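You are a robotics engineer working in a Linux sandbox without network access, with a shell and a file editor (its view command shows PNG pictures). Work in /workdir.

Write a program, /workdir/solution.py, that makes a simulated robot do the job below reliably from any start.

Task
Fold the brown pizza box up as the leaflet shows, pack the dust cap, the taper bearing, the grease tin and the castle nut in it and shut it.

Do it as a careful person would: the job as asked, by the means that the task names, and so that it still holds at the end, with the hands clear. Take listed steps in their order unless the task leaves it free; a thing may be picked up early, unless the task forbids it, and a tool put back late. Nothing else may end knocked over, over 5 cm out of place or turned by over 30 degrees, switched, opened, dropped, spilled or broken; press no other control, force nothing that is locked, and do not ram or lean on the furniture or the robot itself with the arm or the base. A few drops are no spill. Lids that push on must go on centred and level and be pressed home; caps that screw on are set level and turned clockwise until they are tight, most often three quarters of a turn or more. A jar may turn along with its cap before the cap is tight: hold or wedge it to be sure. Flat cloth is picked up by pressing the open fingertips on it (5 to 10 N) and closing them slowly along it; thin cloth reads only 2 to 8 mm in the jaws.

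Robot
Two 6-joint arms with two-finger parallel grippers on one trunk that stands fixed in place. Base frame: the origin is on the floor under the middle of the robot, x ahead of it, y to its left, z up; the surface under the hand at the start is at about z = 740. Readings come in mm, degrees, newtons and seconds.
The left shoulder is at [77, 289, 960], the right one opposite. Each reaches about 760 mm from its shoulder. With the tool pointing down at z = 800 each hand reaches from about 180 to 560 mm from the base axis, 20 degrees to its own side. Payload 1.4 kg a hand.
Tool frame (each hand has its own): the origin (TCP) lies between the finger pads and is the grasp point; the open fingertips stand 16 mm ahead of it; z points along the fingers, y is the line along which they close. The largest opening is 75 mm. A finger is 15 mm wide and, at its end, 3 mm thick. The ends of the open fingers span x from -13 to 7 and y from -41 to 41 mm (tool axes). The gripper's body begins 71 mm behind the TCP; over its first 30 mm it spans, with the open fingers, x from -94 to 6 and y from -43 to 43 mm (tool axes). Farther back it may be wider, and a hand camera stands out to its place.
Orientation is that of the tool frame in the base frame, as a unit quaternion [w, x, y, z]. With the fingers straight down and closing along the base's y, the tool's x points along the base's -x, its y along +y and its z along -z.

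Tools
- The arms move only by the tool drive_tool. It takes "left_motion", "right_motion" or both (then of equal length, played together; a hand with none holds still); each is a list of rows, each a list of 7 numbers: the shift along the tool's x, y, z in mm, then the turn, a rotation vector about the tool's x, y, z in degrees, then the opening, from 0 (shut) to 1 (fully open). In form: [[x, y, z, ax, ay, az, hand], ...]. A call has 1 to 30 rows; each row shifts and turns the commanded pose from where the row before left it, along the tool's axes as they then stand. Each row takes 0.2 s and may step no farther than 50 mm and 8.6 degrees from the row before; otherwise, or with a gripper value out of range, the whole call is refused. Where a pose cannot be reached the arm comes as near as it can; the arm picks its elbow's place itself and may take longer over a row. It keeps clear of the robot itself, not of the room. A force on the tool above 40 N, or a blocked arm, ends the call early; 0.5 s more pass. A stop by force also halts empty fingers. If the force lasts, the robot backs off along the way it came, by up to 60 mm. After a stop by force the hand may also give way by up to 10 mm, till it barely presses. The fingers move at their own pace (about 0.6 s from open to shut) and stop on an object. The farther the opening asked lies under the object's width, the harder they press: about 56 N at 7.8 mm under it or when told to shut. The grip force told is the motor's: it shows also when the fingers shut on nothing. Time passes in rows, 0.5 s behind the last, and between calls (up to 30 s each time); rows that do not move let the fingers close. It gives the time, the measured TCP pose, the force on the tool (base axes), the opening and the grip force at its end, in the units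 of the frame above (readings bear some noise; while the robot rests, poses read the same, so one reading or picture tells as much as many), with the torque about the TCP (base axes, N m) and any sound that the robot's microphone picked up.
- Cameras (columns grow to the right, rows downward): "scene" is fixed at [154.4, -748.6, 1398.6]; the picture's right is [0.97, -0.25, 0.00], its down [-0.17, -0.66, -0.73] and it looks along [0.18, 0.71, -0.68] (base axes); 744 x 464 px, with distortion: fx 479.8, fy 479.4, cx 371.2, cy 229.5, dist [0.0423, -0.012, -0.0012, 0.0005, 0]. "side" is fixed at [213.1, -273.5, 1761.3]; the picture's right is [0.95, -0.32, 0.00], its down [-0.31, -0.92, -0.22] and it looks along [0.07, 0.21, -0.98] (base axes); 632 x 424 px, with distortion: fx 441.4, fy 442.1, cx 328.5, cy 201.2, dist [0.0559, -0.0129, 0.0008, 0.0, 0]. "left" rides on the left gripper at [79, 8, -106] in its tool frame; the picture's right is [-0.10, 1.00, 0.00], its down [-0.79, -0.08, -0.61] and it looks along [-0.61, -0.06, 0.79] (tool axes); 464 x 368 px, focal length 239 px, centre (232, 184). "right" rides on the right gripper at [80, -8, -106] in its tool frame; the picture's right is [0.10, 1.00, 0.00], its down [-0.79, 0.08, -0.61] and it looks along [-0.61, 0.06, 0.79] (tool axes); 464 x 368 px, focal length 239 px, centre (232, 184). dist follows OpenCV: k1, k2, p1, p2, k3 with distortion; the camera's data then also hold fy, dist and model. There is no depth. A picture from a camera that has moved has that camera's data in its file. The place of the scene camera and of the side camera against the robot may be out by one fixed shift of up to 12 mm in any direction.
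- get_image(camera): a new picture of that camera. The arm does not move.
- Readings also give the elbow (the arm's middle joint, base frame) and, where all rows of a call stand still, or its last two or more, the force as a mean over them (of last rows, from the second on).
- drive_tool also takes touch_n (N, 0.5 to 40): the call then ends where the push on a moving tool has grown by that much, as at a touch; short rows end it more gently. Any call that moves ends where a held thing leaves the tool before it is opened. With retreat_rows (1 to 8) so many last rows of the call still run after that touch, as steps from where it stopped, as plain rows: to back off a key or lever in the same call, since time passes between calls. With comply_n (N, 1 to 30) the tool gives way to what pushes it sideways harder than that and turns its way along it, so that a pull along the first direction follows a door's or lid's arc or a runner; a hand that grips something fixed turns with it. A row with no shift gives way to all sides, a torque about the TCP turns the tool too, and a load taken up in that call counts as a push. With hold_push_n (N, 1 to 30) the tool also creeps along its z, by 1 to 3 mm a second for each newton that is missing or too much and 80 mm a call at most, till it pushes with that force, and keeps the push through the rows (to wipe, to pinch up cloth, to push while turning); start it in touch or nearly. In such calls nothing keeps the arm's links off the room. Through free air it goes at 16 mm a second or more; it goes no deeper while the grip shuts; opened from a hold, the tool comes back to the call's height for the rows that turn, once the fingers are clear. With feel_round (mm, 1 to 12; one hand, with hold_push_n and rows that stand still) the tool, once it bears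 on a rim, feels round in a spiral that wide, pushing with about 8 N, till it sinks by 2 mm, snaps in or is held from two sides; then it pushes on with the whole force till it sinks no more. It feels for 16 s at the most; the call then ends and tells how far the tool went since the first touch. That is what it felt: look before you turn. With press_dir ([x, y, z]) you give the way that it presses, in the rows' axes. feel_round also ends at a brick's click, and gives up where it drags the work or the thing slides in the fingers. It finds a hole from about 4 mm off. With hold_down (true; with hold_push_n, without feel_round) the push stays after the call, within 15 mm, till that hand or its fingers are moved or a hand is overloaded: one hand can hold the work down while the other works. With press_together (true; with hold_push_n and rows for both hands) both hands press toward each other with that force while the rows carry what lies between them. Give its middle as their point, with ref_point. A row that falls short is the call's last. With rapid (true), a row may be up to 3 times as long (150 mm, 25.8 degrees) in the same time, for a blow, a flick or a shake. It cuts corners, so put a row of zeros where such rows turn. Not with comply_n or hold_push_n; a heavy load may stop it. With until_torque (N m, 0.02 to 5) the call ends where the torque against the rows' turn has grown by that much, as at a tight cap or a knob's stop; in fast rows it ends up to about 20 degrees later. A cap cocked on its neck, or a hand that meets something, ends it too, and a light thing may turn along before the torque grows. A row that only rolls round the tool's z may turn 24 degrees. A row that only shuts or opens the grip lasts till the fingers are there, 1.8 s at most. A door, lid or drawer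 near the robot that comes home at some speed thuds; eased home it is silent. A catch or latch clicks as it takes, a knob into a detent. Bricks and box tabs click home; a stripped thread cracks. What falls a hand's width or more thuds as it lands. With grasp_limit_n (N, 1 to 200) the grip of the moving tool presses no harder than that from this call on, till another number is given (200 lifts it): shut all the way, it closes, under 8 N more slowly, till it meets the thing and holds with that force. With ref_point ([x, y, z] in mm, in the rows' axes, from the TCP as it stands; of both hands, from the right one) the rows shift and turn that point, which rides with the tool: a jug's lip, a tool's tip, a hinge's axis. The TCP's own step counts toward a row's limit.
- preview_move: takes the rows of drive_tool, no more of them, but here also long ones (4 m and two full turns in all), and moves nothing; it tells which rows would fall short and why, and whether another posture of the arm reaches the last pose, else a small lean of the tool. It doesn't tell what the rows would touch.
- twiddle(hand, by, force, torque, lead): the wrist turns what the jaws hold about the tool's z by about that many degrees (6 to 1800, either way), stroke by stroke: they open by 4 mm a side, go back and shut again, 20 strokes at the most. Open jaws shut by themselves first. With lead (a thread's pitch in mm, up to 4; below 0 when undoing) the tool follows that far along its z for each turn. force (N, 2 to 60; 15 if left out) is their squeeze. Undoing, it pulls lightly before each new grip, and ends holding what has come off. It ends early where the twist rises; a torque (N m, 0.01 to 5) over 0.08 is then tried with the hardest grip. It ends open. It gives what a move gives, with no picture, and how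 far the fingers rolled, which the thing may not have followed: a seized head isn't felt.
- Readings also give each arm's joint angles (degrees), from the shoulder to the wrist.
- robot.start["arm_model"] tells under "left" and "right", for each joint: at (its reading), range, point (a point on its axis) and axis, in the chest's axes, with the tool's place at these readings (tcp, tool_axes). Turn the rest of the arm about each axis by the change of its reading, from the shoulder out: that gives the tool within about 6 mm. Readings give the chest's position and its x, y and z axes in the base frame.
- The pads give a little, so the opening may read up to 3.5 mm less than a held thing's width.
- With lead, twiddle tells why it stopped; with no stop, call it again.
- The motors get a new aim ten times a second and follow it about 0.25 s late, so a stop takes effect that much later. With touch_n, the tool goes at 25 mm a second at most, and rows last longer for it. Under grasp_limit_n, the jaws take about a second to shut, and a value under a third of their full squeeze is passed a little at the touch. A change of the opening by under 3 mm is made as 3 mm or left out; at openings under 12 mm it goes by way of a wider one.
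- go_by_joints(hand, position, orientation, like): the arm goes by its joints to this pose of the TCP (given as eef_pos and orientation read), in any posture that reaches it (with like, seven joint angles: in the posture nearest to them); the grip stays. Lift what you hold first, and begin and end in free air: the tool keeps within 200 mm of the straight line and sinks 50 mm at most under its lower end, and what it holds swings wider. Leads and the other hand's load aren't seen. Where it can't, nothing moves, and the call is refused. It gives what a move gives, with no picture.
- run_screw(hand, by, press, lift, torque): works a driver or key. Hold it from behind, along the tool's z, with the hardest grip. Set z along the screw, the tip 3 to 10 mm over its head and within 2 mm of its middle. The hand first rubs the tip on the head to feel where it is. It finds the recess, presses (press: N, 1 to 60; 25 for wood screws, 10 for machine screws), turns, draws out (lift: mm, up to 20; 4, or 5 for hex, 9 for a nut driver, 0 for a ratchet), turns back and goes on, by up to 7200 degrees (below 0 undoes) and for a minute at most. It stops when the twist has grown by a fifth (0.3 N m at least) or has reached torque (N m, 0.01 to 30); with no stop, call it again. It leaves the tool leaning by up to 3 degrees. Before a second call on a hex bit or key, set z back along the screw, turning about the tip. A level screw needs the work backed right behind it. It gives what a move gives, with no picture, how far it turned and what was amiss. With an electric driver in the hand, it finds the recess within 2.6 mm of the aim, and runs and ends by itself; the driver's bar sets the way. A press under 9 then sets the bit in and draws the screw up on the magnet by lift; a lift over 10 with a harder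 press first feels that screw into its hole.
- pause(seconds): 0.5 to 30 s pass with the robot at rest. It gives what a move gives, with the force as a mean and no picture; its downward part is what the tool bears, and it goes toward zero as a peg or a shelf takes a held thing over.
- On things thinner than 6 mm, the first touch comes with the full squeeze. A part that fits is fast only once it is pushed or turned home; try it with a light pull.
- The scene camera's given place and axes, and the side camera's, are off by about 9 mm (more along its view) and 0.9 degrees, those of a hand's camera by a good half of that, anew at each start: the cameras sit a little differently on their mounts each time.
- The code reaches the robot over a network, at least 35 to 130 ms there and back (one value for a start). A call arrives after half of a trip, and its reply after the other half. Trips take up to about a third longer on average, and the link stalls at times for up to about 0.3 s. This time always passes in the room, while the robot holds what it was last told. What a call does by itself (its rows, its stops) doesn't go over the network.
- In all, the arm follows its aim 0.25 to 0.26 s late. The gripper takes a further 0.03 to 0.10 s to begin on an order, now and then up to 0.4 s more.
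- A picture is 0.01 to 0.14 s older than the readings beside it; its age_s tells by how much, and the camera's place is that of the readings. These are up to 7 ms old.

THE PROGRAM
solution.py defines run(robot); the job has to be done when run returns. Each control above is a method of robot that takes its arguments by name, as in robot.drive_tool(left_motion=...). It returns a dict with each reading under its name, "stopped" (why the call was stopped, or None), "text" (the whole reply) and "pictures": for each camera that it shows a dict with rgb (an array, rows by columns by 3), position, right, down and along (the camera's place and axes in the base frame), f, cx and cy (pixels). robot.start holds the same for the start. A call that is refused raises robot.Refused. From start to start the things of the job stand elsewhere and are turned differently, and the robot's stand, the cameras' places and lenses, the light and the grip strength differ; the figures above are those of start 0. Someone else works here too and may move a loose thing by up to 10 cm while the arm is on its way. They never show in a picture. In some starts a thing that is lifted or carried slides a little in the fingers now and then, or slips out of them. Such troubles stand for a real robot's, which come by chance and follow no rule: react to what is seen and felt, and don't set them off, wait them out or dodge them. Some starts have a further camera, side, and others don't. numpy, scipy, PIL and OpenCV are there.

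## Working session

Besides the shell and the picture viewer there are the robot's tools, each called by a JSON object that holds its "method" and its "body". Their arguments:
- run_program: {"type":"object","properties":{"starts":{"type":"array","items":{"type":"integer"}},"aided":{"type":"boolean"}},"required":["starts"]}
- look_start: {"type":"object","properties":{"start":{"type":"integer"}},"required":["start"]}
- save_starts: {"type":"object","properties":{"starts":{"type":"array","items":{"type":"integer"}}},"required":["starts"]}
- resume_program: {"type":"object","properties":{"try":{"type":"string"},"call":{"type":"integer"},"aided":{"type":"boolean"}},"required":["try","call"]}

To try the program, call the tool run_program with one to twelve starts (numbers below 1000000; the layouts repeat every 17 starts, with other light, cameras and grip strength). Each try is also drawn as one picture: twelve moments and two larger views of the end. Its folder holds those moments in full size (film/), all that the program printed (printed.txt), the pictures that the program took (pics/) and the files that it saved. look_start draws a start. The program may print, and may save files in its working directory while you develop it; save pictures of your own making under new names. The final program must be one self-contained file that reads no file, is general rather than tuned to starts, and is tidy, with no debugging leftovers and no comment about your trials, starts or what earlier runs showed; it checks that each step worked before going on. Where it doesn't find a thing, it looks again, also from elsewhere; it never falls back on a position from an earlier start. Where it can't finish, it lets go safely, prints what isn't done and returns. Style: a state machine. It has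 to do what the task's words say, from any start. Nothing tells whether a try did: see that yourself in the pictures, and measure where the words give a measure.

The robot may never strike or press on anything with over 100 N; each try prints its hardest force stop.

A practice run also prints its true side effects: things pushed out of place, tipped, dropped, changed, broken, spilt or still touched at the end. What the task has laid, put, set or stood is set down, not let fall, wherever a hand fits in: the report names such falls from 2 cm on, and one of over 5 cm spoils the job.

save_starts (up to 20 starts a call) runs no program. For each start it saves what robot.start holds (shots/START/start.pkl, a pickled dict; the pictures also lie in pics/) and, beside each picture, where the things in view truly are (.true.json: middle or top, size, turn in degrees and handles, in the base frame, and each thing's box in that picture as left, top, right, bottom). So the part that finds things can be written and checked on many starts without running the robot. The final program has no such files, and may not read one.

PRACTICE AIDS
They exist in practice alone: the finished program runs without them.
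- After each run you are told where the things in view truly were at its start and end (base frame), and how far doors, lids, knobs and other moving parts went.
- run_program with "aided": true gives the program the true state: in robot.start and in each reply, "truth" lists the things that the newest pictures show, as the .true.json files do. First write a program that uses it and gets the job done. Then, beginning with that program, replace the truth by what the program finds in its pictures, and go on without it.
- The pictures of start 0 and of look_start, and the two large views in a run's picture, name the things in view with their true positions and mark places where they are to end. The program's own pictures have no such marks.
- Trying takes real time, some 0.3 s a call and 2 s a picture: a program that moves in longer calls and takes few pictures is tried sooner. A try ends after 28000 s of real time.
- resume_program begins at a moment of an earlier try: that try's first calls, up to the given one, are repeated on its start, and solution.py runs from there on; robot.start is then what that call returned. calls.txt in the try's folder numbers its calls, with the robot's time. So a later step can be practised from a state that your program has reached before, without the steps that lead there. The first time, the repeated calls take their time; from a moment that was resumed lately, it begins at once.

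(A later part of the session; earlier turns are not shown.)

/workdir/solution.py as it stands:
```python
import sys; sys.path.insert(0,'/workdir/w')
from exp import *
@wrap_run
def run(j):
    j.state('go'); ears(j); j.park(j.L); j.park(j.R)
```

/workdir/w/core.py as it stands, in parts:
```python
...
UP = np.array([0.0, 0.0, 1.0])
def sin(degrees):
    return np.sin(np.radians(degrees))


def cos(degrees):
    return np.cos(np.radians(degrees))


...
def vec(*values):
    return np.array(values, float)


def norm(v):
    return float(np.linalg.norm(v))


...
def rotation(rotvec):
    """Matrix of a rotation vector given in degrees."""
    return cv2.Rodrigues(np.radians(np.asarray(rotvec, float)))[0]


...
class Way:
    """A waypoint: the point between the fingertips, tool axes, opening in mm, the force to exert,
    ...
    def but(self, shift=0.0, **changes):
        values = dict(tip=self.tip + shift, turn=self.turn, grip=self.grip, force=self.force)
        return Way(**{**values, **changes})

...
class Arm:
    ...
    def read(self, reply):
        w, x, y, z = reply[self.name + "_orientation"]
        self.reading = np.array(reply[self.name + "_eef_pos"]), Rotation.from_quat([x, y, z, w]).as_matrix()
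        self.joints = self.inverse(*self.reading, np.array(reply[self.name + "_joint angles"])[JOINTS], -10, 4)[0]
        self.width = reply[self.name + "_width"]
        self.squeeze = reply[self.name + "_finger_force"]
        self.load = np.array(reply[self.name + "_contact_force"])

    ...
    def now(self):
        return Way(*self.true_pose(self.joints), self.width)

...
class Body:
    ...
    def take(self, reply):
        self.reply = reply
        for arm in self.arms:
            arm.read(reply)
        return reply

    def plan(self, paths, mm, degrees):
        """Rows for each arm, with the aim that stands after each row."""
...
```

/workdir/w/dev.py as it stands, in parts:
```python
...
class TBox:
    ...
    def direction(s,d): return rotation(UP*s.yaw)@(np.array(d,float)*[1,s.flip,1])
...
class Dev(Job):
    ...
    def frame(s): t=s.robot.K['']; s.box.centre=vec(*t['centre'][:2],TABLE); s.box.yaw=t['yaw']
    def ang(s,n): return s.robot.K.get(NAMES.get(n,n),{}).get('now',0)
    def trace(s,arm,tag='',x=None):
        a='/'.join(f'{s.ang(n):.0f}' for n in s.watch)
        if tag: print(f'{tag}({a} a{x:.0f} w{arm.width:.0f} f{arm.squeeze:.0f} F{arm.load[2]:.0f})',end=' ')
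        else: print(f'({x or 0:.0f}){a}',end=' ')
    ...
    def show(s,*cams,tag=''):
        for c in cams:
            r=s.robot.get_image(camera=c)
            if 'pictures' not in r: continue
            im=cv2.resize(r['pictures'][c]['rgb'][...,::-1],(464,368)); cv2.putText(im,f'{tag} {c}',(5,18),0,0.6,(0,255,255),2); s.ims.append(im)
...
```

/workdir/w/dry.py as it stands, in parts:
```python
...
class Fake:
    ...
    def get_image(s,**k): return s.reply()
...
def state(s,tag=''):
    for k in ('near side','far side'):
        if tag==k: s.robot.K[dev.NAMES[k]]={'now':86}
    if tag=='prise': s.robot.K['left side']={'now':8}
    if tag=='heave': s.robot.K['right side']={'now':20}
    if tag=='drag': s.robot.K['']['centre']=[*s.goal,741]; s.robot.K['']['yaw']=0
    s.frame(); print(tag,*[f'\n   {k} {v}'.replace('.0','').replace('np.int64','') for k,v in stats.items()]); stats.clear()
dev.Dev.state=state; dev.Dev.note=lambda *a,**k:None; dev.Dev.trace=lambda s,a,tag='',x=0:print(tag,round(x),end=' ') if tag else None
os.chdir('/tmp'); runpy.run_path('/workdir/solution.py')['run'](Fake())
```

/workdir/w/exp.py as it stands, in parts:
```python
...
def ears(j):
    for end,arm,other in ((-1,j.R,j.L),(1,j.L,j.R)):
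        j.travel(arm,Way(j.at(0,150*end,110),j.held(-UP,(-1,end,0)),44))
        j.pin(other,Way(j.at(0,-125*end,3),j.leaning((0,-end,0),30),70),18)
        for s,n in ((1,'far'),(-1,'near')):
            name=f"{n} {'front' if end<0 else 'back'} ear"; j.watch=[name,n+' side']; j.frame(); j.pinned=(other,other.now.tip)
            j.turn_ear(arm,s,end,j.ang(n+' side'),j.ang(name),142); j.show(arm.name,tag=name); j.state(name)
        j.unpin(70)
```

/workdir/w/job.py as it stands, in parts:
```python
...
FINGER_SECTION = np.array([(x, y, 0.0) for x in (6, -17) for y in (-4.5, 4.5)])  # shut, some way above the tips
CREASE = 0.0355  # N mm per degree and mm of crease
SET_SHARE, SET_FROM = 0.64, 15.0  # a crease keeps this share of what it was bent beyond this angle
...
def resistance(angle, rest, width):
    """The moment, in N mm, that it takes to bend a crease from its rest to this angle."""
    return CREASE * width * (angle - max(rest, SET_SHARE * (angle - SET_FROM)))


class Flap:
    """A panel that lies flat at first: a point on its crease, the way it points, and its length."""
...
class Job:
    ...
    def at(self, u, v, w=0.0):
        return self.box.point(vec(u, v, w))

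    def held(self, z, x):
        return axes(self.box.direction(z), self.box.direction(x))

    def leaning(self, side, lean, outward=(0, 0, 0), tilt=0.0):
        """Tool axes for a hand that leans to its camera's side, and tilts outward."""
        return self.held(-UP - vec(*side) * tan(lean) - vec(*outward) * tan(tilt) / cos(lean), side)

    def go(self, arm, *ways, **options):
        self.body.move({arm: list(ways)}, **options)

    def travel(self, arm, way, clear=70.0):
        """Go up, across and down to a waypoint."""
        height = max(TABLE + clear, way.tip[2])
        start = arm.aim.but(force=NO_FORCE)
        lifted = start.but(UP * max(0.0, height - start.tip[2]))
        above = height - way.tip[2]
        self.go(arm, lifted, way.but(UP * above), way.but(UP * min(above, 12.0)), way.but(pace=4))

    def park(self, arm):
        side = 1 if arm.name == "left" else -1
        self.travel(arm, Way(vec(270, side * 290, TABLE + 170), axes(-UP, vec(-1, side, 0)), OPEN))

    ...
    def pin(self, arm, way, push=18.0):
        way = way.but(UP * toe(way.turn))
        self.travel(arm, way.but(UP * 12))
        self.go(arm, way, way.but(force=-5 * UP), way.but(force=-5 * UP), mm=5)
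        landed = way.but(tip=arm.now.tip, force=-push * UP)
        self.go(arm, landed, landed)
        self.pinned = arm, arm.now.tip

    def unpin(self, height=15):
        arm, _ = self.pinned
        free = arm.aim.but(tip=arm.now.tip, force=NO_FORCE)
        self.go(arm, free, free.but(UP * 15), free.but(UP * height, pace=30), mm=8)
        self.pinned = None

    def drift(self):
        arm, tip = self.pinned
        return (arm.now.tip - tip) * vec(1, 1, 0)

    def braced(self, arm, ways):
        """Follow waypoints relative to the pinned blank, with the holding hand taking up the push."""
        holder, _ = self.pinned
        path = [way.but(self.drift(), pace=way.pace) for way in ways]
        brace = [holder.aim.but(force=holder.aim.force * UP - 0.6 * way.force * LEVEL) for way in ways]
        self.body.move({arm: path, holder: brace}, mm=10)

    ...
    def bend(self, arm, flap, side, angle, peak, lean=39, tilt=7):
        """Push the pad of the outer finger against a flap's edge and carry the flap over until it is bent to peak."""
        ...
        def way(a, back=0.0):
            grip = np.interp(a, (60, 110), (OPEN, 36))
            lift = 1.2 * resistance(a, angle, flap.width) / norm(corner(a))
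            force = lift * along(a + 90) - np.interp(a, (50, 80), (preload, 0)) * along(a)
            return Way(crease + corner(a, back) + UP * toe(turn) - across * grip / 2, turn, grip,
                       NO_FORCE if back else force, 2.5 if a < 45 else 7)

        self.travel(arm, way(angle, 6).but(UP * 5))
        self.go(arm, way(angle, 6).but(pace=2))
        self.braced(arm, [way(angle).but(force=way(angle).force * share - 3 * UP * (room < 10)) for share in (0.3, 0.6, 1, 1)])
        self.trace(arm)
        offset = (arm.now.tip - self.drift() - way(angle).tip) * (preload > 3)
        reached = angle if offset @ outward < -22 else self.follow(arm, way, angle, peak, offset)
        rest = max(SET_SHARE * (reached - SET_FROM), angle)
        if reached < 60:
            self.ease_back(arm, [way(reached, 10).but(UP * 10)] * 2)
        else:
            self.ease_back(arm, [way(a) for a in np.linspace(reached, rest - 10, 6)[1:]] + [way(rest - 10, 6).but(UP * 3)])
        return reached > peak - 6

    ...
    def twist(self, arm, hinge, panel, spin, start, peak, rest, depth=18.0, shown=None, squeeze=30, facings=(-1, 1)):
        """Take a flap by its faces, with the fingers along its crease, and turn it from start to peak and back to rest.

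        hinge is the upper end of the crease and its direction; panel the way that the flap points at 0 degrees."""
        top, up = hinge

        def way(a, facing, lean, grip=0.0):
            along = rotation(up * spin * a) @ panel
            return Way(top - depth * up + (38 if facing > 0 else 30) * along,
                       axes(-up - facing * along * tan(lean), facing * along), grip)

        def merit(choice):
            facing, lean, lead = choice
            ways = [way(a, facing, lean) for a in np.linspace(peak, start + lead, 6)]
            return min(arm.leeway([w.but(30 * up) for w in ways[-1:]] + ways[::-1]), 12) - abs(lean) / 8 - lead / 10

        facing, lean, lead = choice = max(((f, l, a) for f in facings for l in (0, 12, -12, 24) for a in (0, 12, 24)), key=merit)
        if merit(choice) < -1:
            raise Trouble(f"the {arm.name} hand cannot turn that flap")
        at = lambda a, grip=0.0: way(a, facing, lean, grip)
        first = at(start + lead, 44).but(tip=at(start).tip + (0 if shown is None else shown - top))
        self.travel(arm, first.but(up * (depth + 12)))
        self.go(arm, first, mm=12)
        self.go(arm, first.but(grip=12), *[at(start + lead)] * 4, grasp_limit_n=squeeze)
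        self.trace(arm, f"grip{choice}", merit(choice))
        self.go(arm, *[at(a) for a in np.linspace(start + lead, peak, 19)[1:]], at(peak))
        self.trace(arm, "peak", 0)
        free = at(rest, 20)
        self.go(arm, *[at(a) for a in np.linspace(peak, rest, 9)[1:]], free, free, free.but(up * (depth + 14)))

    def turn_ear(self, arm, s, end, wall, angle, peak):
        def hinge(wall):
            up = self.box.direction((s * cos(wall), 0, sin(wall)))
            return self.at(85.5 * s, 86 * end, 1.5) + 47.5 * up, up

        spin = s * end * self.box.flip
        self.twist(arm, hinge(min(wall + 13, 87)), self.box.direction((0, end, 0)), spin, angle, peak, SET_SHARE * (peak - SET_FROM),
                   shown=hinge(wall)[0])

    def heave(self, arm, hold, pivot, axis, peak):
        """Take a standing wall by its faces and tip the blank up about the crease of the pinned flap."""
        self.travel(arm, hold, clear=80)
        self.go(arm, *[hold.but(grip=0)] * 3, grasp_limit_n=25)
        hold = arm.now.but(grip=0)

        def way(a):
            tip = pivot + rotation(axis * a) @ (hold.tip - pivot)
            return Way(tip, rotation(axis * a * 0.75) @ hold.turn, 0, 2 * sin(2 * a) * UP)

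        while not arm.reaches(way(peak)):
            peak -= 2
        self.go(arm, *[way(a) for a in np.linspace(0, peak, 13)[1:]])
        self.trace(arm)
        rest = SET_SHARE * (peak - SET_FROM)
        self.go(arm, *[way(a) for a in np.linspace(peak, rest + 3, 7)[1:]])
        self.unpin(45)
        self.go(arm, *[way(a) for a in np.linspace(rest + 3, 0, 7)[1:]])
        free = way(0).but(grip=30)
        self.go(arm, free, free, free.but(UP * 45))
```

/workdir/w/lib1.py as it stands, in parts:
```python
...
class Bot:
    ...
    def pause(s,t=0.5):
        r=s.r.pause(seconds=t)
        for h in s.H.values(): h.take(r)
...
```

{"method": "resume_program", "body": {"try": "042_start7", "call": 117, "aided": true}}

```text
start 7: the program ran to its end; ended at 278 s after 49 calls; force stops 0; side effects: none; picture: runs/043_start7/film.png
truly, at the start (base frame, mm): brown pizza box middle [433.0, -53.0, 741.0], turned 0.0 degrees; dust cap middle [291.0, -372.0, 749.0], turned -15.0 degrees; brown pizza box inside top [433.0, -51.0, 743.0], turned 0.0 degrees; taper bearing middle [398.0, -391.0, 749.0], turned -2.0 degrees; grease tin middle [548.0, 400.0, 749.0], turned -127.0 degrees; castle nut middle [306.0, 323.0, 749.0], turned 110.0 degrees; brown pizza box left front ear middle [323.0, -167.0, 741.0], turned to -0.0 degrees (shut 90.0, open 0.0); brown pizza box wall top middle [433.0, -196.0, 741.0], turned to -0.0 degrees (shut 90.0, open 0.0); brown pizza box front wall middle [433.0, -168.0, 741.0], turned to -0.0 degrees (shut 90.0, open 0.0); brown pizza box inner wall middle [432.0, -225.0, 741.0], turned to -0.0 degrees (shut 90.0, open 0.0); brown pizza box left side middle [323.0, -52.0, 741.0], turned to 0.0 degrees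 (shut 90.0, open 0.0); brown pizza box left back ear middle [324.0, 62.0, 741.0], turned to 0.0 degrees (shut 90.0, open 0.0); brown pizza box right front ear middle [542.0, -168.0, 741.0], turned to -0.0 degrees (shut 90.0, open 0.0); brown pizza box left lid wing middle [335.0, 175.0, 741.0], turned to 0.0 degrees (shut 90.0, open 0.0); brown pizza box back wall middle [434.0, 62.0, 741.0], turned to -0.0 degrees (shut 90.0, open 0.0); brown pizza box right side middle [543.0, -53.0, 741.0], turned to 0.0 degrees (shut 90.0, open 0.0)
truly, at the end (base frame, mm): brown pizza box middle [385.0, -59.0, 742.0], turned -1.0 degrees; dust cap middle [291.0, -372.0, 749.0], turned -15.0 degrees; brown pizza box inside top [385.0, -57.0, 743.0], turned -1.0 degrees; taper bearing middle [398.0, -391.0, 749.0], turned -2.0 degrees; grease tin middle [548.0, 400.0, 749.0], turned -127.0 degrees; castle nut middle [306.0, 323.0, 749.0], turned 110.0 degrees; brown pizza box left front ear middle [319.0, -151.0, 773.0], turned to 73.1 degrees (shut 90.0, open 0.0); brown pizza box inner wall middle [381.0, -231.0, 742.0], turned to -0.0 degrees (shut 90.0, open 0.0); brown pizza box left lid wing middle [291.0, 171.0, 742.0], turned to 0.0 degrees (shut 90.0, open 0.0); brown pizza box lid flap middle [393.0, 271.0, 742.0], turned to 0.0 degrees (shut 90.0, open 0.0); brown pizza box wall top middle [381.0, -202.0, 742.0], turned to 0.4 degrees (shut 90.0, open 0.0); brown pizza box front wall middle [382.0, -173.0, 742.0], turned to -0.0 degrees (shut 90.0, open 0.0); brown pizza box lid middle [390.0, 166.0, 742.0], turned to -0.1 degrees (shut 90.0, open 0.0); brown pizza box right front ear middle [446.0, -154.0, 773.0], turned to 73.1 degrees (shut 90.0, open 0.0); brown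 pizza box left side middle [294.0, -56.0, 766.0], turned to 75.5 degrees (shut 90.0, open 0.0); brown pizza box left back ear middle [323.0, 37.0, 773.0], turned to 72.4 degrees (shut 90.0, open 0.0)
truly, parts that move: brown pizza box left front ear turns from 90 (shut) to 0 (open) degrees: -0 at the start, -2.8 to 141 on the way, 73.1 at the end; brown pizza box wall top turns from 90 (shut) to 0 (open) degrees: -0 at the start, -0 to 0.4 on the way, 0.4 at the end; brown pizza box front wall turns from 90 (shut) to 0 (open) degrees: -0 at the start, -0 to 1.6 on the way, -0 at the end; brown pizza box inner wall turns from 90 (shut) to 0 (open) degrees: -0 at the start, -0 to -0 on the way, -0 at the end; brown pizza box left side turns from 90 (shut) to 0 (open) degrees: 0 at the start, 0 to 136.2 on the way, 75.5 at the end; brown pizza box left back ear turns from 90 (shut) to 0 (open) degrees: 0 at the start, -2.8 to 140.2 on the way, 72.4 at the end; brown pizza box right front ear turns from 90 (shut) to 0 (open) degrees: -0 at the start, -2.9 to 140.7 on the way, 73.1 at the end; brown pizza box left lid wing turns from 90 (shut) to 0 (open) degrees: 0 at the start, 0 to 0 on the way, 0 at the end

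# 1 go [383.0, -62.0, 741.0] -2.0 0 {'lse': 70, 'rse': 76}
grip(1, 0, 0)(-2/87 a12 w2 f30 F-0) peak(141/87 a0 w2 f30 F0) 
# 13 far front ear [384.0, -60.0, 742.0] -2.0 0 {'rfer': 73, 'lse': 70, 'rse': 75}
grip(-1, 0, 12)(11/82 a11 w2 f30 F-2) peak(141/82 a0 w2 f30 F2) 
# 21 near front ear [385.0, -60.0, 742.0] -2.0 0 {'rfer': 73, 'lse': 75, 'rse': 75, 'lfer': 73}
grip(1, 12, 0)(-0/86 a10 w2 f30 F-0) peak(142/86 a0 w2 f30 F-3) 
# 34 far back ear [385.0, -59.0, 742.0] -1.0 0 {'rfer': 73, 'lse': 75, 'rse': 75, 'rber': 74, 'lfer': 73}
grip(-1, 0, 24)(22/86 a10 w2 f30 F-0) peak(140/86 a0 w2 f30 F2) 
# 41 near back ear [385.0, -59.0, 742.0] -1.0 0 {'rfer': 73, 'lber': 72, 'lse': 76, 'rse': 75, 'rber': 74, 'lfer': 73}

# 49 end [385.0, -59.0, 742.0] -1.0 0 {'rfer': 73, 'lber': 72, 'lse': 76, 'rse': 75, 'rber': 74, 'lfer': 73}
```

```bash
cd /workdir
tail -3 runs/043*/calls.txt; python3 - <<'E'
s=open('/workdir/w/job.py').read()
a=s.index('    def heave')
new='''    def roll_over(self, arm):
        """Plough the front flaps up, then curl them over the ears between two fingertips and pinch them home."""
        def heading(a):
            return vec(-cos(a), sin(a))

        def way(wall, curl, force=(0, 0)):
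            face = wall + curl
            corner = vec(-89, 1.5) + 51 * heading(wall) + 7 * heading(wall + curl / 2)
            inner = corner + 29 * heading(face) + np.interp(face, (60, 170), (4, 1.5)) * heading(face - 90)
            outer = vec(-89, 1.5) + 38 * heading(wall) + 1.5 * heading(wall - 90)
            span = inner - outer
            tilt = np.clip(np.degrees(np.arctan2(span[1], span[0])), 0, np.interp(face, (30, 90), (45, 50)))
            across = vec(cos(tilt), sin(tilt))
            if face < 50:
                inner = corner + 49 * heading(face) + 20 * vec(sin(tilt), -cos(tilt)) - 5 * across
            grip = span @ across if face > 150 else np.interp(face, (60, 120), (0, 45))
            return Way(self.at(-8, *(inner - across * grip / 2)), self.held((0, sin(tilt), -cos(tilt)), (-1, 0, 0)), grip,
                       self.box.direction((0, *force)), 6)

        start = way(12, 0)
        self.travel(arm, start.but(self.box.direction((0, -32, 0))))
        stages = [[(12, 0), (25, 3, (1, 1)), (40, 10, (1, 1))], [(55, 22, (2, 1)), (70, 40, (3, 0))], [(85, 66, (3, -1))],
                  [(90, 90, (4, -3))], [(90, 115, (4, -3))], [(90, 140, (4, -3))], [(90, 165, (4, -2))]]
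        for stage in stages:
            self.braced(arm, [way(*step) for step in stage])
            self.trace(arm, f"{stage[-1][:2]}{(arm.now.tip - arm.aim.tip).round()}", 0)
            self.show("side")
        self.go(arm, *[way(90, 180, (3, 0)).but(-6 * UP, grip=0)] * 5, grasp_limit_n=30)
        self.trace(arm, "pinch", 0)
        free = way(90, 180).but(grip=40)
        self.go(arm, free, free, free.but(UP * 70))

'''
s=s[:a]+new+s[a:]
s=s.replace('rotation(axis * a * 0.75) @ hold.turn','rotation(axis * a * share) @ hold.turn').replace('def heave(self, arm, hold, pivot, axis, peak):','def heave(self, arm, hold, pivot, axis, peak, share=0.75):')
open('/workdir/w/job.py','w').write(s)
open('/workdir/w/exp.py','a').write('''def front_entry(j):
    L,R=j.L,j.R; j.watch=['front wall','wall top','inner wall','near side']
    j.pin(R,Way(j.at(0,-124,3),j.leaning(F,39),0),18)
    a=j.ang('near side')
    j.heave(L,Way(j.at(-85.5-28*cos(a),30,29),j.leaning(B,35,(-1,0,0),6),36),j.at(0,-89,1.5),j.box.direction((1,0,0)),42,1.0); j.show('left'); j.state('fheave')
def front(j):
    L,R=j.L,j.R; j.watch=['front wall','wall top','inner wall','near side','near front ear']
    j.pin(L,Way(j.at(0,45,3),j.leaning(B,39),70),22); j.frame()
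    j.roll_over(R); j.show('left','right'); j.state('front'); j.unpin(70)
''')
open('/workdir/solution.py','w').write('''import sys; sys.path.insert(0,'/workdir/w')
from exp import *
@wrap_run
def run(j):
    j.state('go'); front_entry(j); front(j); j.park(j.L); j.park(j.R)
''')
E
sed -i "s/print(tag,round(x),end=' ') if tag else None/print(tag,round(x),end=' ') if tag[:4]=='grip' else None/" w/dry.py
python3 w/dry.py runs/043_start7/last.pkl 2>&1 | cut -c1-200
```

```text
164 278.1 s get_image
165 278.2 s get_image
166 278.4 s get_image
go
fheave 
   right {'margin': [20, (4), [273, -286, 906]], 'elbow': 113, 'plat': [86, [273, -286, 906]], 'table': [31, [383, -183, 746]], 'hands': [46, [383, -183, 791]]} 
   left {'margin': [8, (4), [292, -76, 842]], 'elbow': 49, 'plat': [58, [293, -27, 769]], 'table': [64, [293, -27, 769]], 'hands': [21, [292, -76, 842]]}
front 
   left {'margin': [51, (3), [293, -27, 814]], 'elbow': 102, 'plat': [65, [293, -27, 814]], 'table': [31, [386, -14, 746]], 'hands': [45, [386, -14, 746]]} 
   right {'margin': [25, (4), [376, -144, 834]], 'elbow': 87, 'plat': [93, [374, -258, 746]], 'table': [23, [373, -274, 746]], 'hands': [45, [376, -135, 774]]}
end 
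   left {'margin': [22, (4), [270, 290, 910]], 'elbow': 90, 'plat': [86, [270, 290, 910]], 'table': [31, [386, -14, 746]], 'hands': [54, [386, -14, 816]]} 
   right {'margin': [9, (4), [376, -144, 910]], 'elbow': 75, 'plat': [86, [270, -290, 910]], 'table': [188, [376, -144, 859]], 'hands': [295, [376, -144, 884]]}
```

{"method": "resume_program", "body": {"try": "043_start7", "call": 161, "aided": true}}

```text
start 7: the program ran to its end; ended at 340 s after 44 calls; force stops 0; side effects: none; picture: runs/044_start7/film.png
truly, at the start (base frame, mm): brown pizza box middle [433.0, -53.0, 741.0], turned 0.0 degrees; dust cap middle [291.0, -372.0, 749.0], turned -15.0 degrees; brown pizza box inside top [433.0, -51.0, 743.0], turned 0.0 degrees; taper bearing middle [398.0, -391.0, 749.0], turned -2.0 degrees; grease tin middle [548.0, 400.0, 749.0], turned -127.0 degrees; castle nut middle [306.0, 323.0, 749.0], turned 110.0 degrees; brown pizza box left front ear middle [323.0, -167.0, 741.0], turned to -0.0 degrees (shut 90.0, open 0.0); brown pizza box wall top middle [433.0, -196.0, 741.0], turned to -0.0 degrees (shut 90.0, open 0.0); brown pizza box front wall middle [433.0, -168.0, 741.0], turned to -0.0 degrees (shut 90.0, open 0.0); brown pizza box inner wall middle [432.0, -225.0, 741.0], turned to -0.0 degrees (shut 90.0, open 0.0); brown pizza box left side middle [323.0, -52.0, 741.0], turned to 0.0 degrees (shut 90.0, open 0.0); brown pizza box left back ear middle [324.0, 62.0, 741.0], turned to 0.0 degrees (shut 90.0, open 0.0); brown pizza box right front ear middle [542.0, -168.0, 741.0], turned to -0.0 degrees (shut 90.0, open 0.0); brown pizza box left lid wing middle [335.0, 175.0, 741.0], turned to 0.0 degrees (shut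 90.0, open 0.0); brown pizza box back wall middle [434.0, 62.0, 741.0], turned to -0.0 degrees (shut 90.0, open 0.0); brown pizza box right side middle [543.0, -53.0, 741.0], turned to 0.0 degrees (shut 90.0, open 0.0)
truly, at the end (base frame, mm): brown pizza box middle [381.0, -64.0, 742.0], turned -1.0 degrees; dust cap middle [291.0, -372.0, 749.0], turned -15.0 degrees; brown pizza box inside top [381.0, -62.0, 743.0], turned -1.0 degrees; taper bearing middle [398.0, -391.0, 749.0], turned -2.0 degrees; grease tin middle [548.0, 400.0, 749.0], turned -127.0 degrees; castle nut middle [306.0, 323.0, 749.0], turned 110.0 degrees; brown pizza box inner wall middle [379.0, -158.0, 811.0], turned to 1.5 degrees (shut 90.0, open 0.0); brown pizza box wall top middle [379.0, -176.0, 789.0], turned to 66.1 degrees (shut 90.0, open 0.0); brown pizza box left front ear middle [309.0, -145.0, 777.0], turned to 97.2 degrees (shut 90.0, open 0.0); brown pizza box lid flap middle [388.0, 265.0, 742.0], turned to 0.0 degrees (shut 90.0, open 0.0); brown pizza box left lid wing middle [286.0, 166.0, 742.0], turned to 0.0 degrees (shut 90.0, open 0.0); brown pizza box front wall middle [379.0, -165.0, 764.0], turned to 61.1 degrees (shut 90.0, open 0.0); brown pizza box lid middle [386.0, 160.0, 742.0], turned to -0.0 degrees (shut 90.0, open 0.0); brown pizza box right front ear middle [448.0, -147.0, 777.0], turned to 97.4 degrees (shut 90.0, open 0.0); brown pizza box left side middle [285.0, -62.0, 764.0], turned to 62.8 degrees (shut 90.0, open 0.0); brown pizza box left back ear middle [311.0, 33.0, 776.0], turned to 69.1 degrees (shut 90.0, open 0.0)
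truly, parts that move: brown pizza box left front ear turns from 90 (shut) to 0 (open) degrees: -0 at the start, -1.1 to 172 on the way, 97.2 at the end; brown pizza box wall top turns from 90 (shut) to 0 (open) degrees: -0 at the start, -0 to 122.5 on the way, 66.1 at the end; brown pizza box front wall turns from 90 (shut) to 0 (open) degrees: -0 at the start, -0 to 108.8 on the way, 61.1 at the end; brown pizza box inner wall turns from 90 (shut) to 0 (open) degrees: -0 at the start, -4.5 to 11.2 on the way, 1.5 at the end; brown pizza box left side turns from 90 (shut) to 0 (open) degrees: 0 at the start, 0 to 86.4 on the way, 62.8 at the end; brown pizza box left back ear turns from 90 (shut) to 0 (open) degrees: 0 at the start, -1.1 to 140.2 on the way, 69.1 at the end; brown pizza box right front ear turns from 90 (shut) to 0 (open) degrees: -0 at the start, -1.8 to 172 on the way, 97.4 at the end; brown pizza box left lid wing turns from 90 (shut) to 0 (open) degrees: 0 at the start, 0 to 0 on the way, 0 at the end

# 1 go [385.0, -59.0, 742.0] -1.0 0 {'lfer': 73, 'rfer': 73, 'lse': 76, 'lber': 72}
(0)33/7/0/82 
# 13 fheave [381.0, -63.0, 742.0] -1.0 0 {'lfer': 72, 'fwl': 12, 'rfer': 72, 'lse': 76, 'lber': 72, 'rse': 75, 'rber': 74}
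(40, 10)[-2. -5. -3.](34/8/7/76/72 a0 w1 f0 F-2) (70, 40)[-3. -2.  1.](77/7/6/71/84 a0 w38 f0 F-0) (85, 66)[-3. -4.  1.](97/12/8/70/112 a0 w44 f0 F3) (90, 90)[-3.  3.  5.](105/33/11/67/142 a0 w41 f0 F4) (90, 115)[-3.  9.  7.](107/56/11/65/150 a0 w35 f0 F7) (90, 140)[-2. 15.  6.](109/87/9/64/165 a0 w28 f0 F8) (90, 165)[-2. 15. 10.](108/114/5/63/172 a0 w19 f11 F15) pinch(108/122/-4/63/172 a0 w17 f26 F27) 
# 36 front [381.0, -64.0, 741.0] -1.0 0 {'lfer': 97, 'wtp': 66, 'fwl': 61, 'rfer': 97, 'lse': 63, 'lber': 69, 'rse': 64, 'rber': 73}

# 44 end [381.0, -64.0, 742.0] -1.0 0 {'lfer': 97, 'wtp': 66, 'fwl': 61, 'rfer': 97, 'lse': 63, 'lber': 69, 'rse': 64, 'rber': 73}
```

View /workdir/w/o.png

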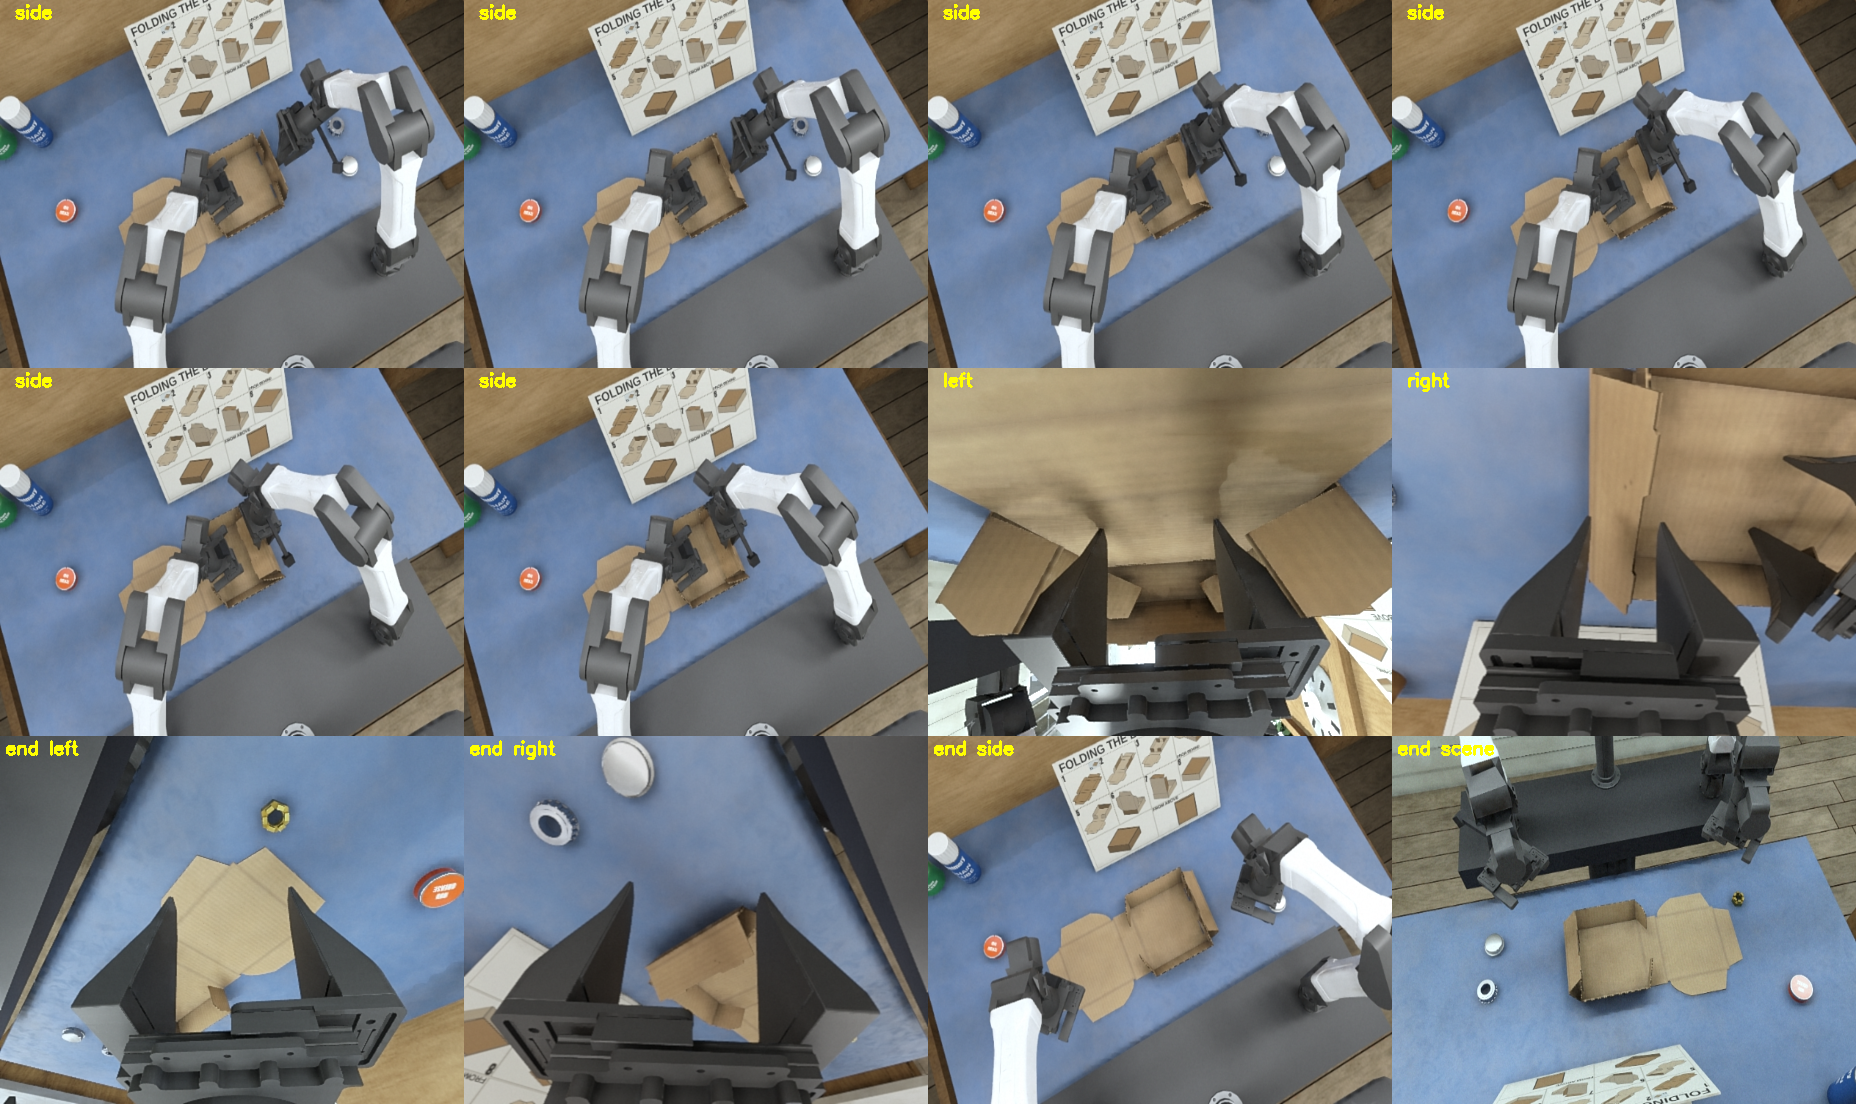

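```bash
cd /workdir
python3 - <<'E'
s=open('/workdir/w/job.py').read()
s=s.replace("CREASE = 0.0355  # N mm per degree and mm of crease","CREASE = 1.25  # N mm that it takes to fold each mm of a crease")
s=s.replace("    return CREASE * width * (angle - max(rest, SET_SHARE * (angle - SET_FROM)))","    return CREASE * width * min(1.0, (angle - rest) / (SET_FROM + rest / SET_SHARE - rest))")
s=s.replace("lift = 1.2 * resistance(a, angle, flap.width) / norm(corner(a))","lift = 1.2 * resistance(a, angle, flap.width) / norm(corner(a)) + np.interp(a, (125, 137), (0, self.jam))")
s=s.replace("        rest = max(SET_SHARE * (reached - SET_FROM), angle)\n        if reached < 60:","        self.dwell(arm, way, reached)\n        rest = max(SET_SHARE * (reached - SET_FROM), angle)\n        if reached < 60:")
open('/workdir/w/job.py','w').write(s)
open('/workdir/solution.py','w').write('''import sys; sys.path.insert(0,'/workdir/w')
from exp import *
@wrap_run
def run(j):
    L,R=j.L,j.R; j.state('go')
    for name,s in (('far side',1),('near side',-1)):
      f=Flap(name,(84*s,-20),(s,0),51,172); j.watch=[name,name[:-4]+'front ear',name[:-4]+'back ear']
      j.travel(R,Way(j.at(100*s,-40,85),j.leaning(F,39),75))
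      j.pin(L,Way(j.at(-10*s,45,3),j.leaning(B,39),70),24)
      for mode in (0,1):
        def dwell(arm,way,reached):
            if mode==0:
                j.body.take(j.robot.pause(seconds=15)); j.trace(arm); return
            out=j.box.direction((s,0,0)); c=j.at(85.5*s,0,1.5)
            for k in range(9):
                a=j.ang(name); n=out*cos(a+90)+UP*sin(a+90); t=arm.now.tip-out*0+out*arm.width/2-c-j.drift()
                print(f'\\n  {k} {a:.0f} ears {j.ang(j.watch[1]):.0f} {j.ang(j.watch[2]):.0f} tip {t@out:.0f},{t[2]:.0f} FF {arm.aim.force@out:.0f},{arm.aim.force[2]:.0f} F {arm.load@out:.0f},{arm.load[2]:.0f} drift {j.drift()@out:.0f}',end='')
                if a>157: break
                j.braced(arm,[arm.aim.but(-j.drift()+n*0.7,force=arm.aim.force+2.5*n)]*2); j.robot.get_image(camera='side')
        j.dwell=dwell; j.jam=3
        j.frame(); j.pinned=(L,L.now.tip); a=j.ang(name)
        j.bend(R,f,F,a,140); j.go(R,R.aim.but(UP*50+vec(0,-50,0))); j.show('right','side',tag=name); j.state(name)
        if s<0 and mode==0: pass
      j.unpin(70)
''')
E
```

```text
(no output)
```

{"method": "resume_program", "body": {"try": "042_start7", "call": 117, "aided": true}}

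```text
start 7: the program ran to its end; ended at 281 s after 99 calls; force stops 0; side effects: none; picture: runs/045_start7/film.png
truly, at the start (base frame, mm): brown pizza box middle [433.0, -53.0, 741.0], turned 0.0 degrees; dust cap middle [291.0, -372.0, 749.0], turned -15.0 degrees; brown pizza box inside top [433.0, -51.0, 743.0], turned 0.0 degrees; taper bearing middle [398.0, -391.0, 749.0], turned -2.0 degrees; grease tin middle [548.0, 400.0, 749.0], turned -127.0 degrees; castle nut middle [306.0, 323.0, 749.0], turned 110.0 degrees; brown pizza box left front ear middle [323.0, -167.0, 741.0], turned to -0.0 degrees (shut 90.0, open 0.0); brown pizza box wall top middle [433.0, -196.0, 741.0], turned to -0.0 degrees (shut 90.0, open 0.0); brown pizza box front wall middle [433.0, -168.0, 741.0], turned to -0.0 degrees (shut 90.0, open 0.0); brown pizza box inner wall middle [432.0, -225.0, 741.0], turned to -0.0 degrees (shut 90.0, open 0.0); brown pizza box left side middle [323.0, -52.0, 741.0], turned to 0.0 degrees (shut 90.0, open 0.0); brown pizza box left back ear middle [324.0, 62.0, 741.0], turned to 0.0 degrees (shut 90.0, open 0.0); brown pizza box right front ear middle [542.0, -168.0, 741.0], turned to -0.0 degrees (shut 90.0, open 0.0); brown pizza box left lid wing middle [335.0, 175.0, 741.0], turned to 0.0 degrees (shut 90.0, open 0.0); brown pizza box back wall middle [434.0, 62.0, 741.0], turned to -0.0 degrees (shut 90.0, open 0.0); brown pizza box right side middle [543.0, -53.0, 741.0], turned to 0.0 degrees (shut 90.0, open 0.0)
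truly, at the end (base frame, mm): brown pizza box middle [384.0, -57.0, 742.0], turned -2.0 degrees; dust cap middle [291.0, -372.0, 749.0], turned -15.0 degrees; brown pizza box inside top [384.0, -55.0, 743.0], turned -2.0 degrees; taper bearing middle [398.0, -391.0, 749.0], turned -2.0 degrees; grease tin middle [548.0, 400.0, 749.0], turned -127.0 degrees; castle nut middle [306.0, 323.0, 749.0], turned 110.0 degrees; brown pizza box left front ear middle [287.0, -168.0, 767.0], turned to -12.9 degrees (shut 90.0, open 0.0); brown pizza box back wall middle [388.0, 58.0, 742.0], turned to 0.1 degrees (shut 90.0, open 0.0); brown pizza box left side middle [298.0, -54.0, 767.0], turned to 86.9 degrees (shut 90.0, open 0.0); brown pizza box right side middle [468.0, -60.0, 767.0], turned to 89.7 degrees (shut 90.0, open 0.0); brown pizza box right back ear middle [488.0, 49.0, 767.0], turned to -32.4 degrees (shut 90.0, open 0.0); brown pizza box left back ear middle [297.0, 60.0, 767.0], turned to -12.8 degrees (shut 90.0, open 0.0); brown pizza box front wall middle [379.0, -172.0, 742.0], turned to 0.2 degrees (shut 90.0, open 0.0); brown pizza box wall top middle [378.0, -201.0, 742.0], turned to -0.0 degrees (shut 90.0, open 0.0); brown pizza box inner wall middle [377.0, -229.0, 742.0], turned to -0.0 degrees (shut 90.0, open 0.0); brown pizza box lid middle [393.0, 167.0, 742.0], turned to -0.2 degrees (shut 90.0, open 0.0)
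truly, parts that move: brown pizza box left front ear turns from 90 (shut) to 0 (open) degrees: -0 at the start, -32.7 to -0 on the way, -12.9 at the end; brown pizza box wall top turns from 90 (shut) to 0 (open) degrees: -0 at the start, -0 to -0 on the way, -0 at the end; brown pizza box front wall turns from 90 (shut) to 0 (open) degrees: -0 at the start, -0 to 0.3 on the way, 0.2 at the end; brown pizza box inner wall turns from 90 (shut) to 0 (open) degrees: -0 at the start, -0 to -0 on the way, -0 at the end; brown pizza box left side turns from 90 (shut) to 0 (open) degrees: 0 at the start, 0 to 148.2 on the way, 86.9 at the end; brown pizza box left back ear turns from 90 (shut) to 0 (open) degrees: 0 at the start, -32.6 to 0 on the way, -12.8 at the end; brown pizza box right front ear turns from 90 (shut) to 0 (open) degrees: -0 at the start, -68.4 to -0 on the way, -32.4 at the end; brown pizza box left lid wing turns from 90 (shut) to 0 (open) degrees: 0 at the start, 0 to 0 on the way, 0 at the end

# 1 go [383.0, -62.0, 741.0] -2.0 0 {'lse': 70, 'rse': 76}
(0)76/-1/-1 (76)92/-1/-1 (96)109/-1/-1 (114)131/-1/-1 (135)135/-2/-2 (0)136/-2/-2 
# 18 far side [382.0, -60.0, 741.0] -3.0 0 {'lse': 70, 'rse': 80}
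(0)81/-1/-1 (80)94/-1/-1 (96)112/-1/-1 (114)130/-1/-1 (133)136/-3/-3 
  0 136 ears -3 -3 tip -32,32 FF -6,-7 F 7,4 drift 2
  1 138 ears -6 -6 tip -34,31 FF -8,-9 F 6,5 drift 3
  2 139 ears -9 -9 tip -35,30 FF -9,-11 F 4,7 drift 3
  3 142 ears -14 -14 tip -37,29 FF -11,-13 F 6,7 drift 3
  4 144 ears -19 -19 tip -39,27 FF -13,-15 F 7,10 drift 4
  5 146 ears -26 -26 tip -43,24 FF -14,-17 F 8,9 drift 5
  6 147 ears -28 -28 tip -44,23 FF -16,-19 F 10,12 drift 6
  7 149 ears -36 -36 tip -47,22 FF -17,-21 F 5,14 drift 7
  8 158 ears -68 -68 tip -50,17 FF -18,-23 F 9,10 drift 8
# 46 far side [382.0, -60.0, 741.0] -3.0 0 {'rfer': -32, 'lse': 70, 'rse': 90, 'rber': -32}
(0)70/-1/-1 (72)89/-1/-1 (93)111/-1/-1 (115)129/-1/-1 (132)137/-5/-5 (0)138/-7/-7 
# 64 near side [382.0, -58.0, 741.0] -3.0 0 {'rfer': -32, 'lse': 82, 'rse': 90, 'rber': -32}
(0)82/-1/-1 (84)100/-1/-1 (102)118/-1/-1 (120)136/-2/-2 
  0 136 ears -2 -2 tip -33,36 FF -6,-6 F 7,5 drift 2
  1 137 ears -4 -4 tip -34,36 FF -7,-8 F 6,5 drift 2
  2 139 ears -8 -8 tip -37,35 FF -9,-9 F 9,5 drift 3
  3 140 ears -11 -11 tip -38,35 FF -11,-11 F 9,4 drift 3
  4 141 ears -14 -14 tip -43,35 FF -12,-13 F 6,7 drift 5
  5 143 ears -18 -18 tip -44,34 FF -14,-15 F 12,6 drift 6
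  6 144 ears -21 -21 tip -46,33 FF -16,-17 F 10,6 drift 6
  7 145 ears -24 -24 tip -47,33 FF -17,-19 F 10,8 drift 7
  8 147 ears -28 -28 tip -50,32 FF -18,-21 F 12,8 drift 7
# 93 near side [383.0, -58.0, 741.0] -2.0 0 {'rfer': -32, 'lber': -13, 'lse': 87, 'rse': 90, 'rber': -32, 'lfer': -13}

# 99 end [384.0, -57.0, 742.0] -2.0 0 {'rfer': -32, 'lber': -13, 'lse': 87, 'rse': 90, 'rber': -32, 'lfer': -13}
```

```bash
cd /workdir
tail -7 runs/045*/calls.txt | head -3
python3 - <<'E'
s=open('/workdir/w/job.py').read()
s=s.replace('''        self.trace(arm, "peak", 0)
''','''        if self.wait:
            self.body.take(self.robot.pause(seconds=min(30, self.wait)))
            if self.wait > 30: self.body.take(self.robot.pause(seconds=self.wait - 30))
        self.trace(arm, "peak", 0)
''')
s=s.replace("7 * heading(wall + curl / 2)","7 * heading(wall + min(0.85 * curl, 100))").replace("min(wall + 13, 87)","min(wall + 13, 87.0)")
s=s.replace('''            self.show("side")\n''','''            self.robot.get_image(camera="side") if stage is not stages[3] and stage is not stages[5] else self.show("side")\n''')
s=s.replace("for a in (0, 12, 24)), key=merit)","for a in (0, 12, 24, 36)), key=merit)")
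open('/workdir/w/job.py','w').write(s)
s=open('/workdir/w/exp.py').read()
s=s.replace("j.turn_ear(arm,s,end,j.ang(n+' side'),j.ang(name),142); j.show(arm.name,tag=name);","peak,j.wait=j.plan.pop(0); j.turn_ear(arm,s,end,j.ang(n+' side'),j.ang(name),peak);")
open('/workdir/w/exp.py','w').write(s)
open('/workdir/solution.py','w').write('''import sys; sys.path.insert(0,'/workdir/w')
from exp import *
@wrap_run
def run(j):
    j.plan=[(140,5),(132,20),(120,60),(150,0)]
    j.robot.get_image(camera='side'); j.state('go'); ears(j); front_entry(j); front(j); j.park(j.L); j.park(j.R)
''')
E
python3 w/dry.py runs/045_start7/last.pkl 2>&1 | cut -c1-200 | grep -v "^   "
```

```text
210 277.9 s get_image
211 280.3 s drive_tool
212 280.4 s get_image
go
grip(1, 0, 0) 12 far front ear 
grip(-1, 0, 24) 10 near front ear 
grip(1, 12, 24) 8 far back ear 
grip(-1, 0, 36) 8 near back ear 
fheave 
front 
end 
```

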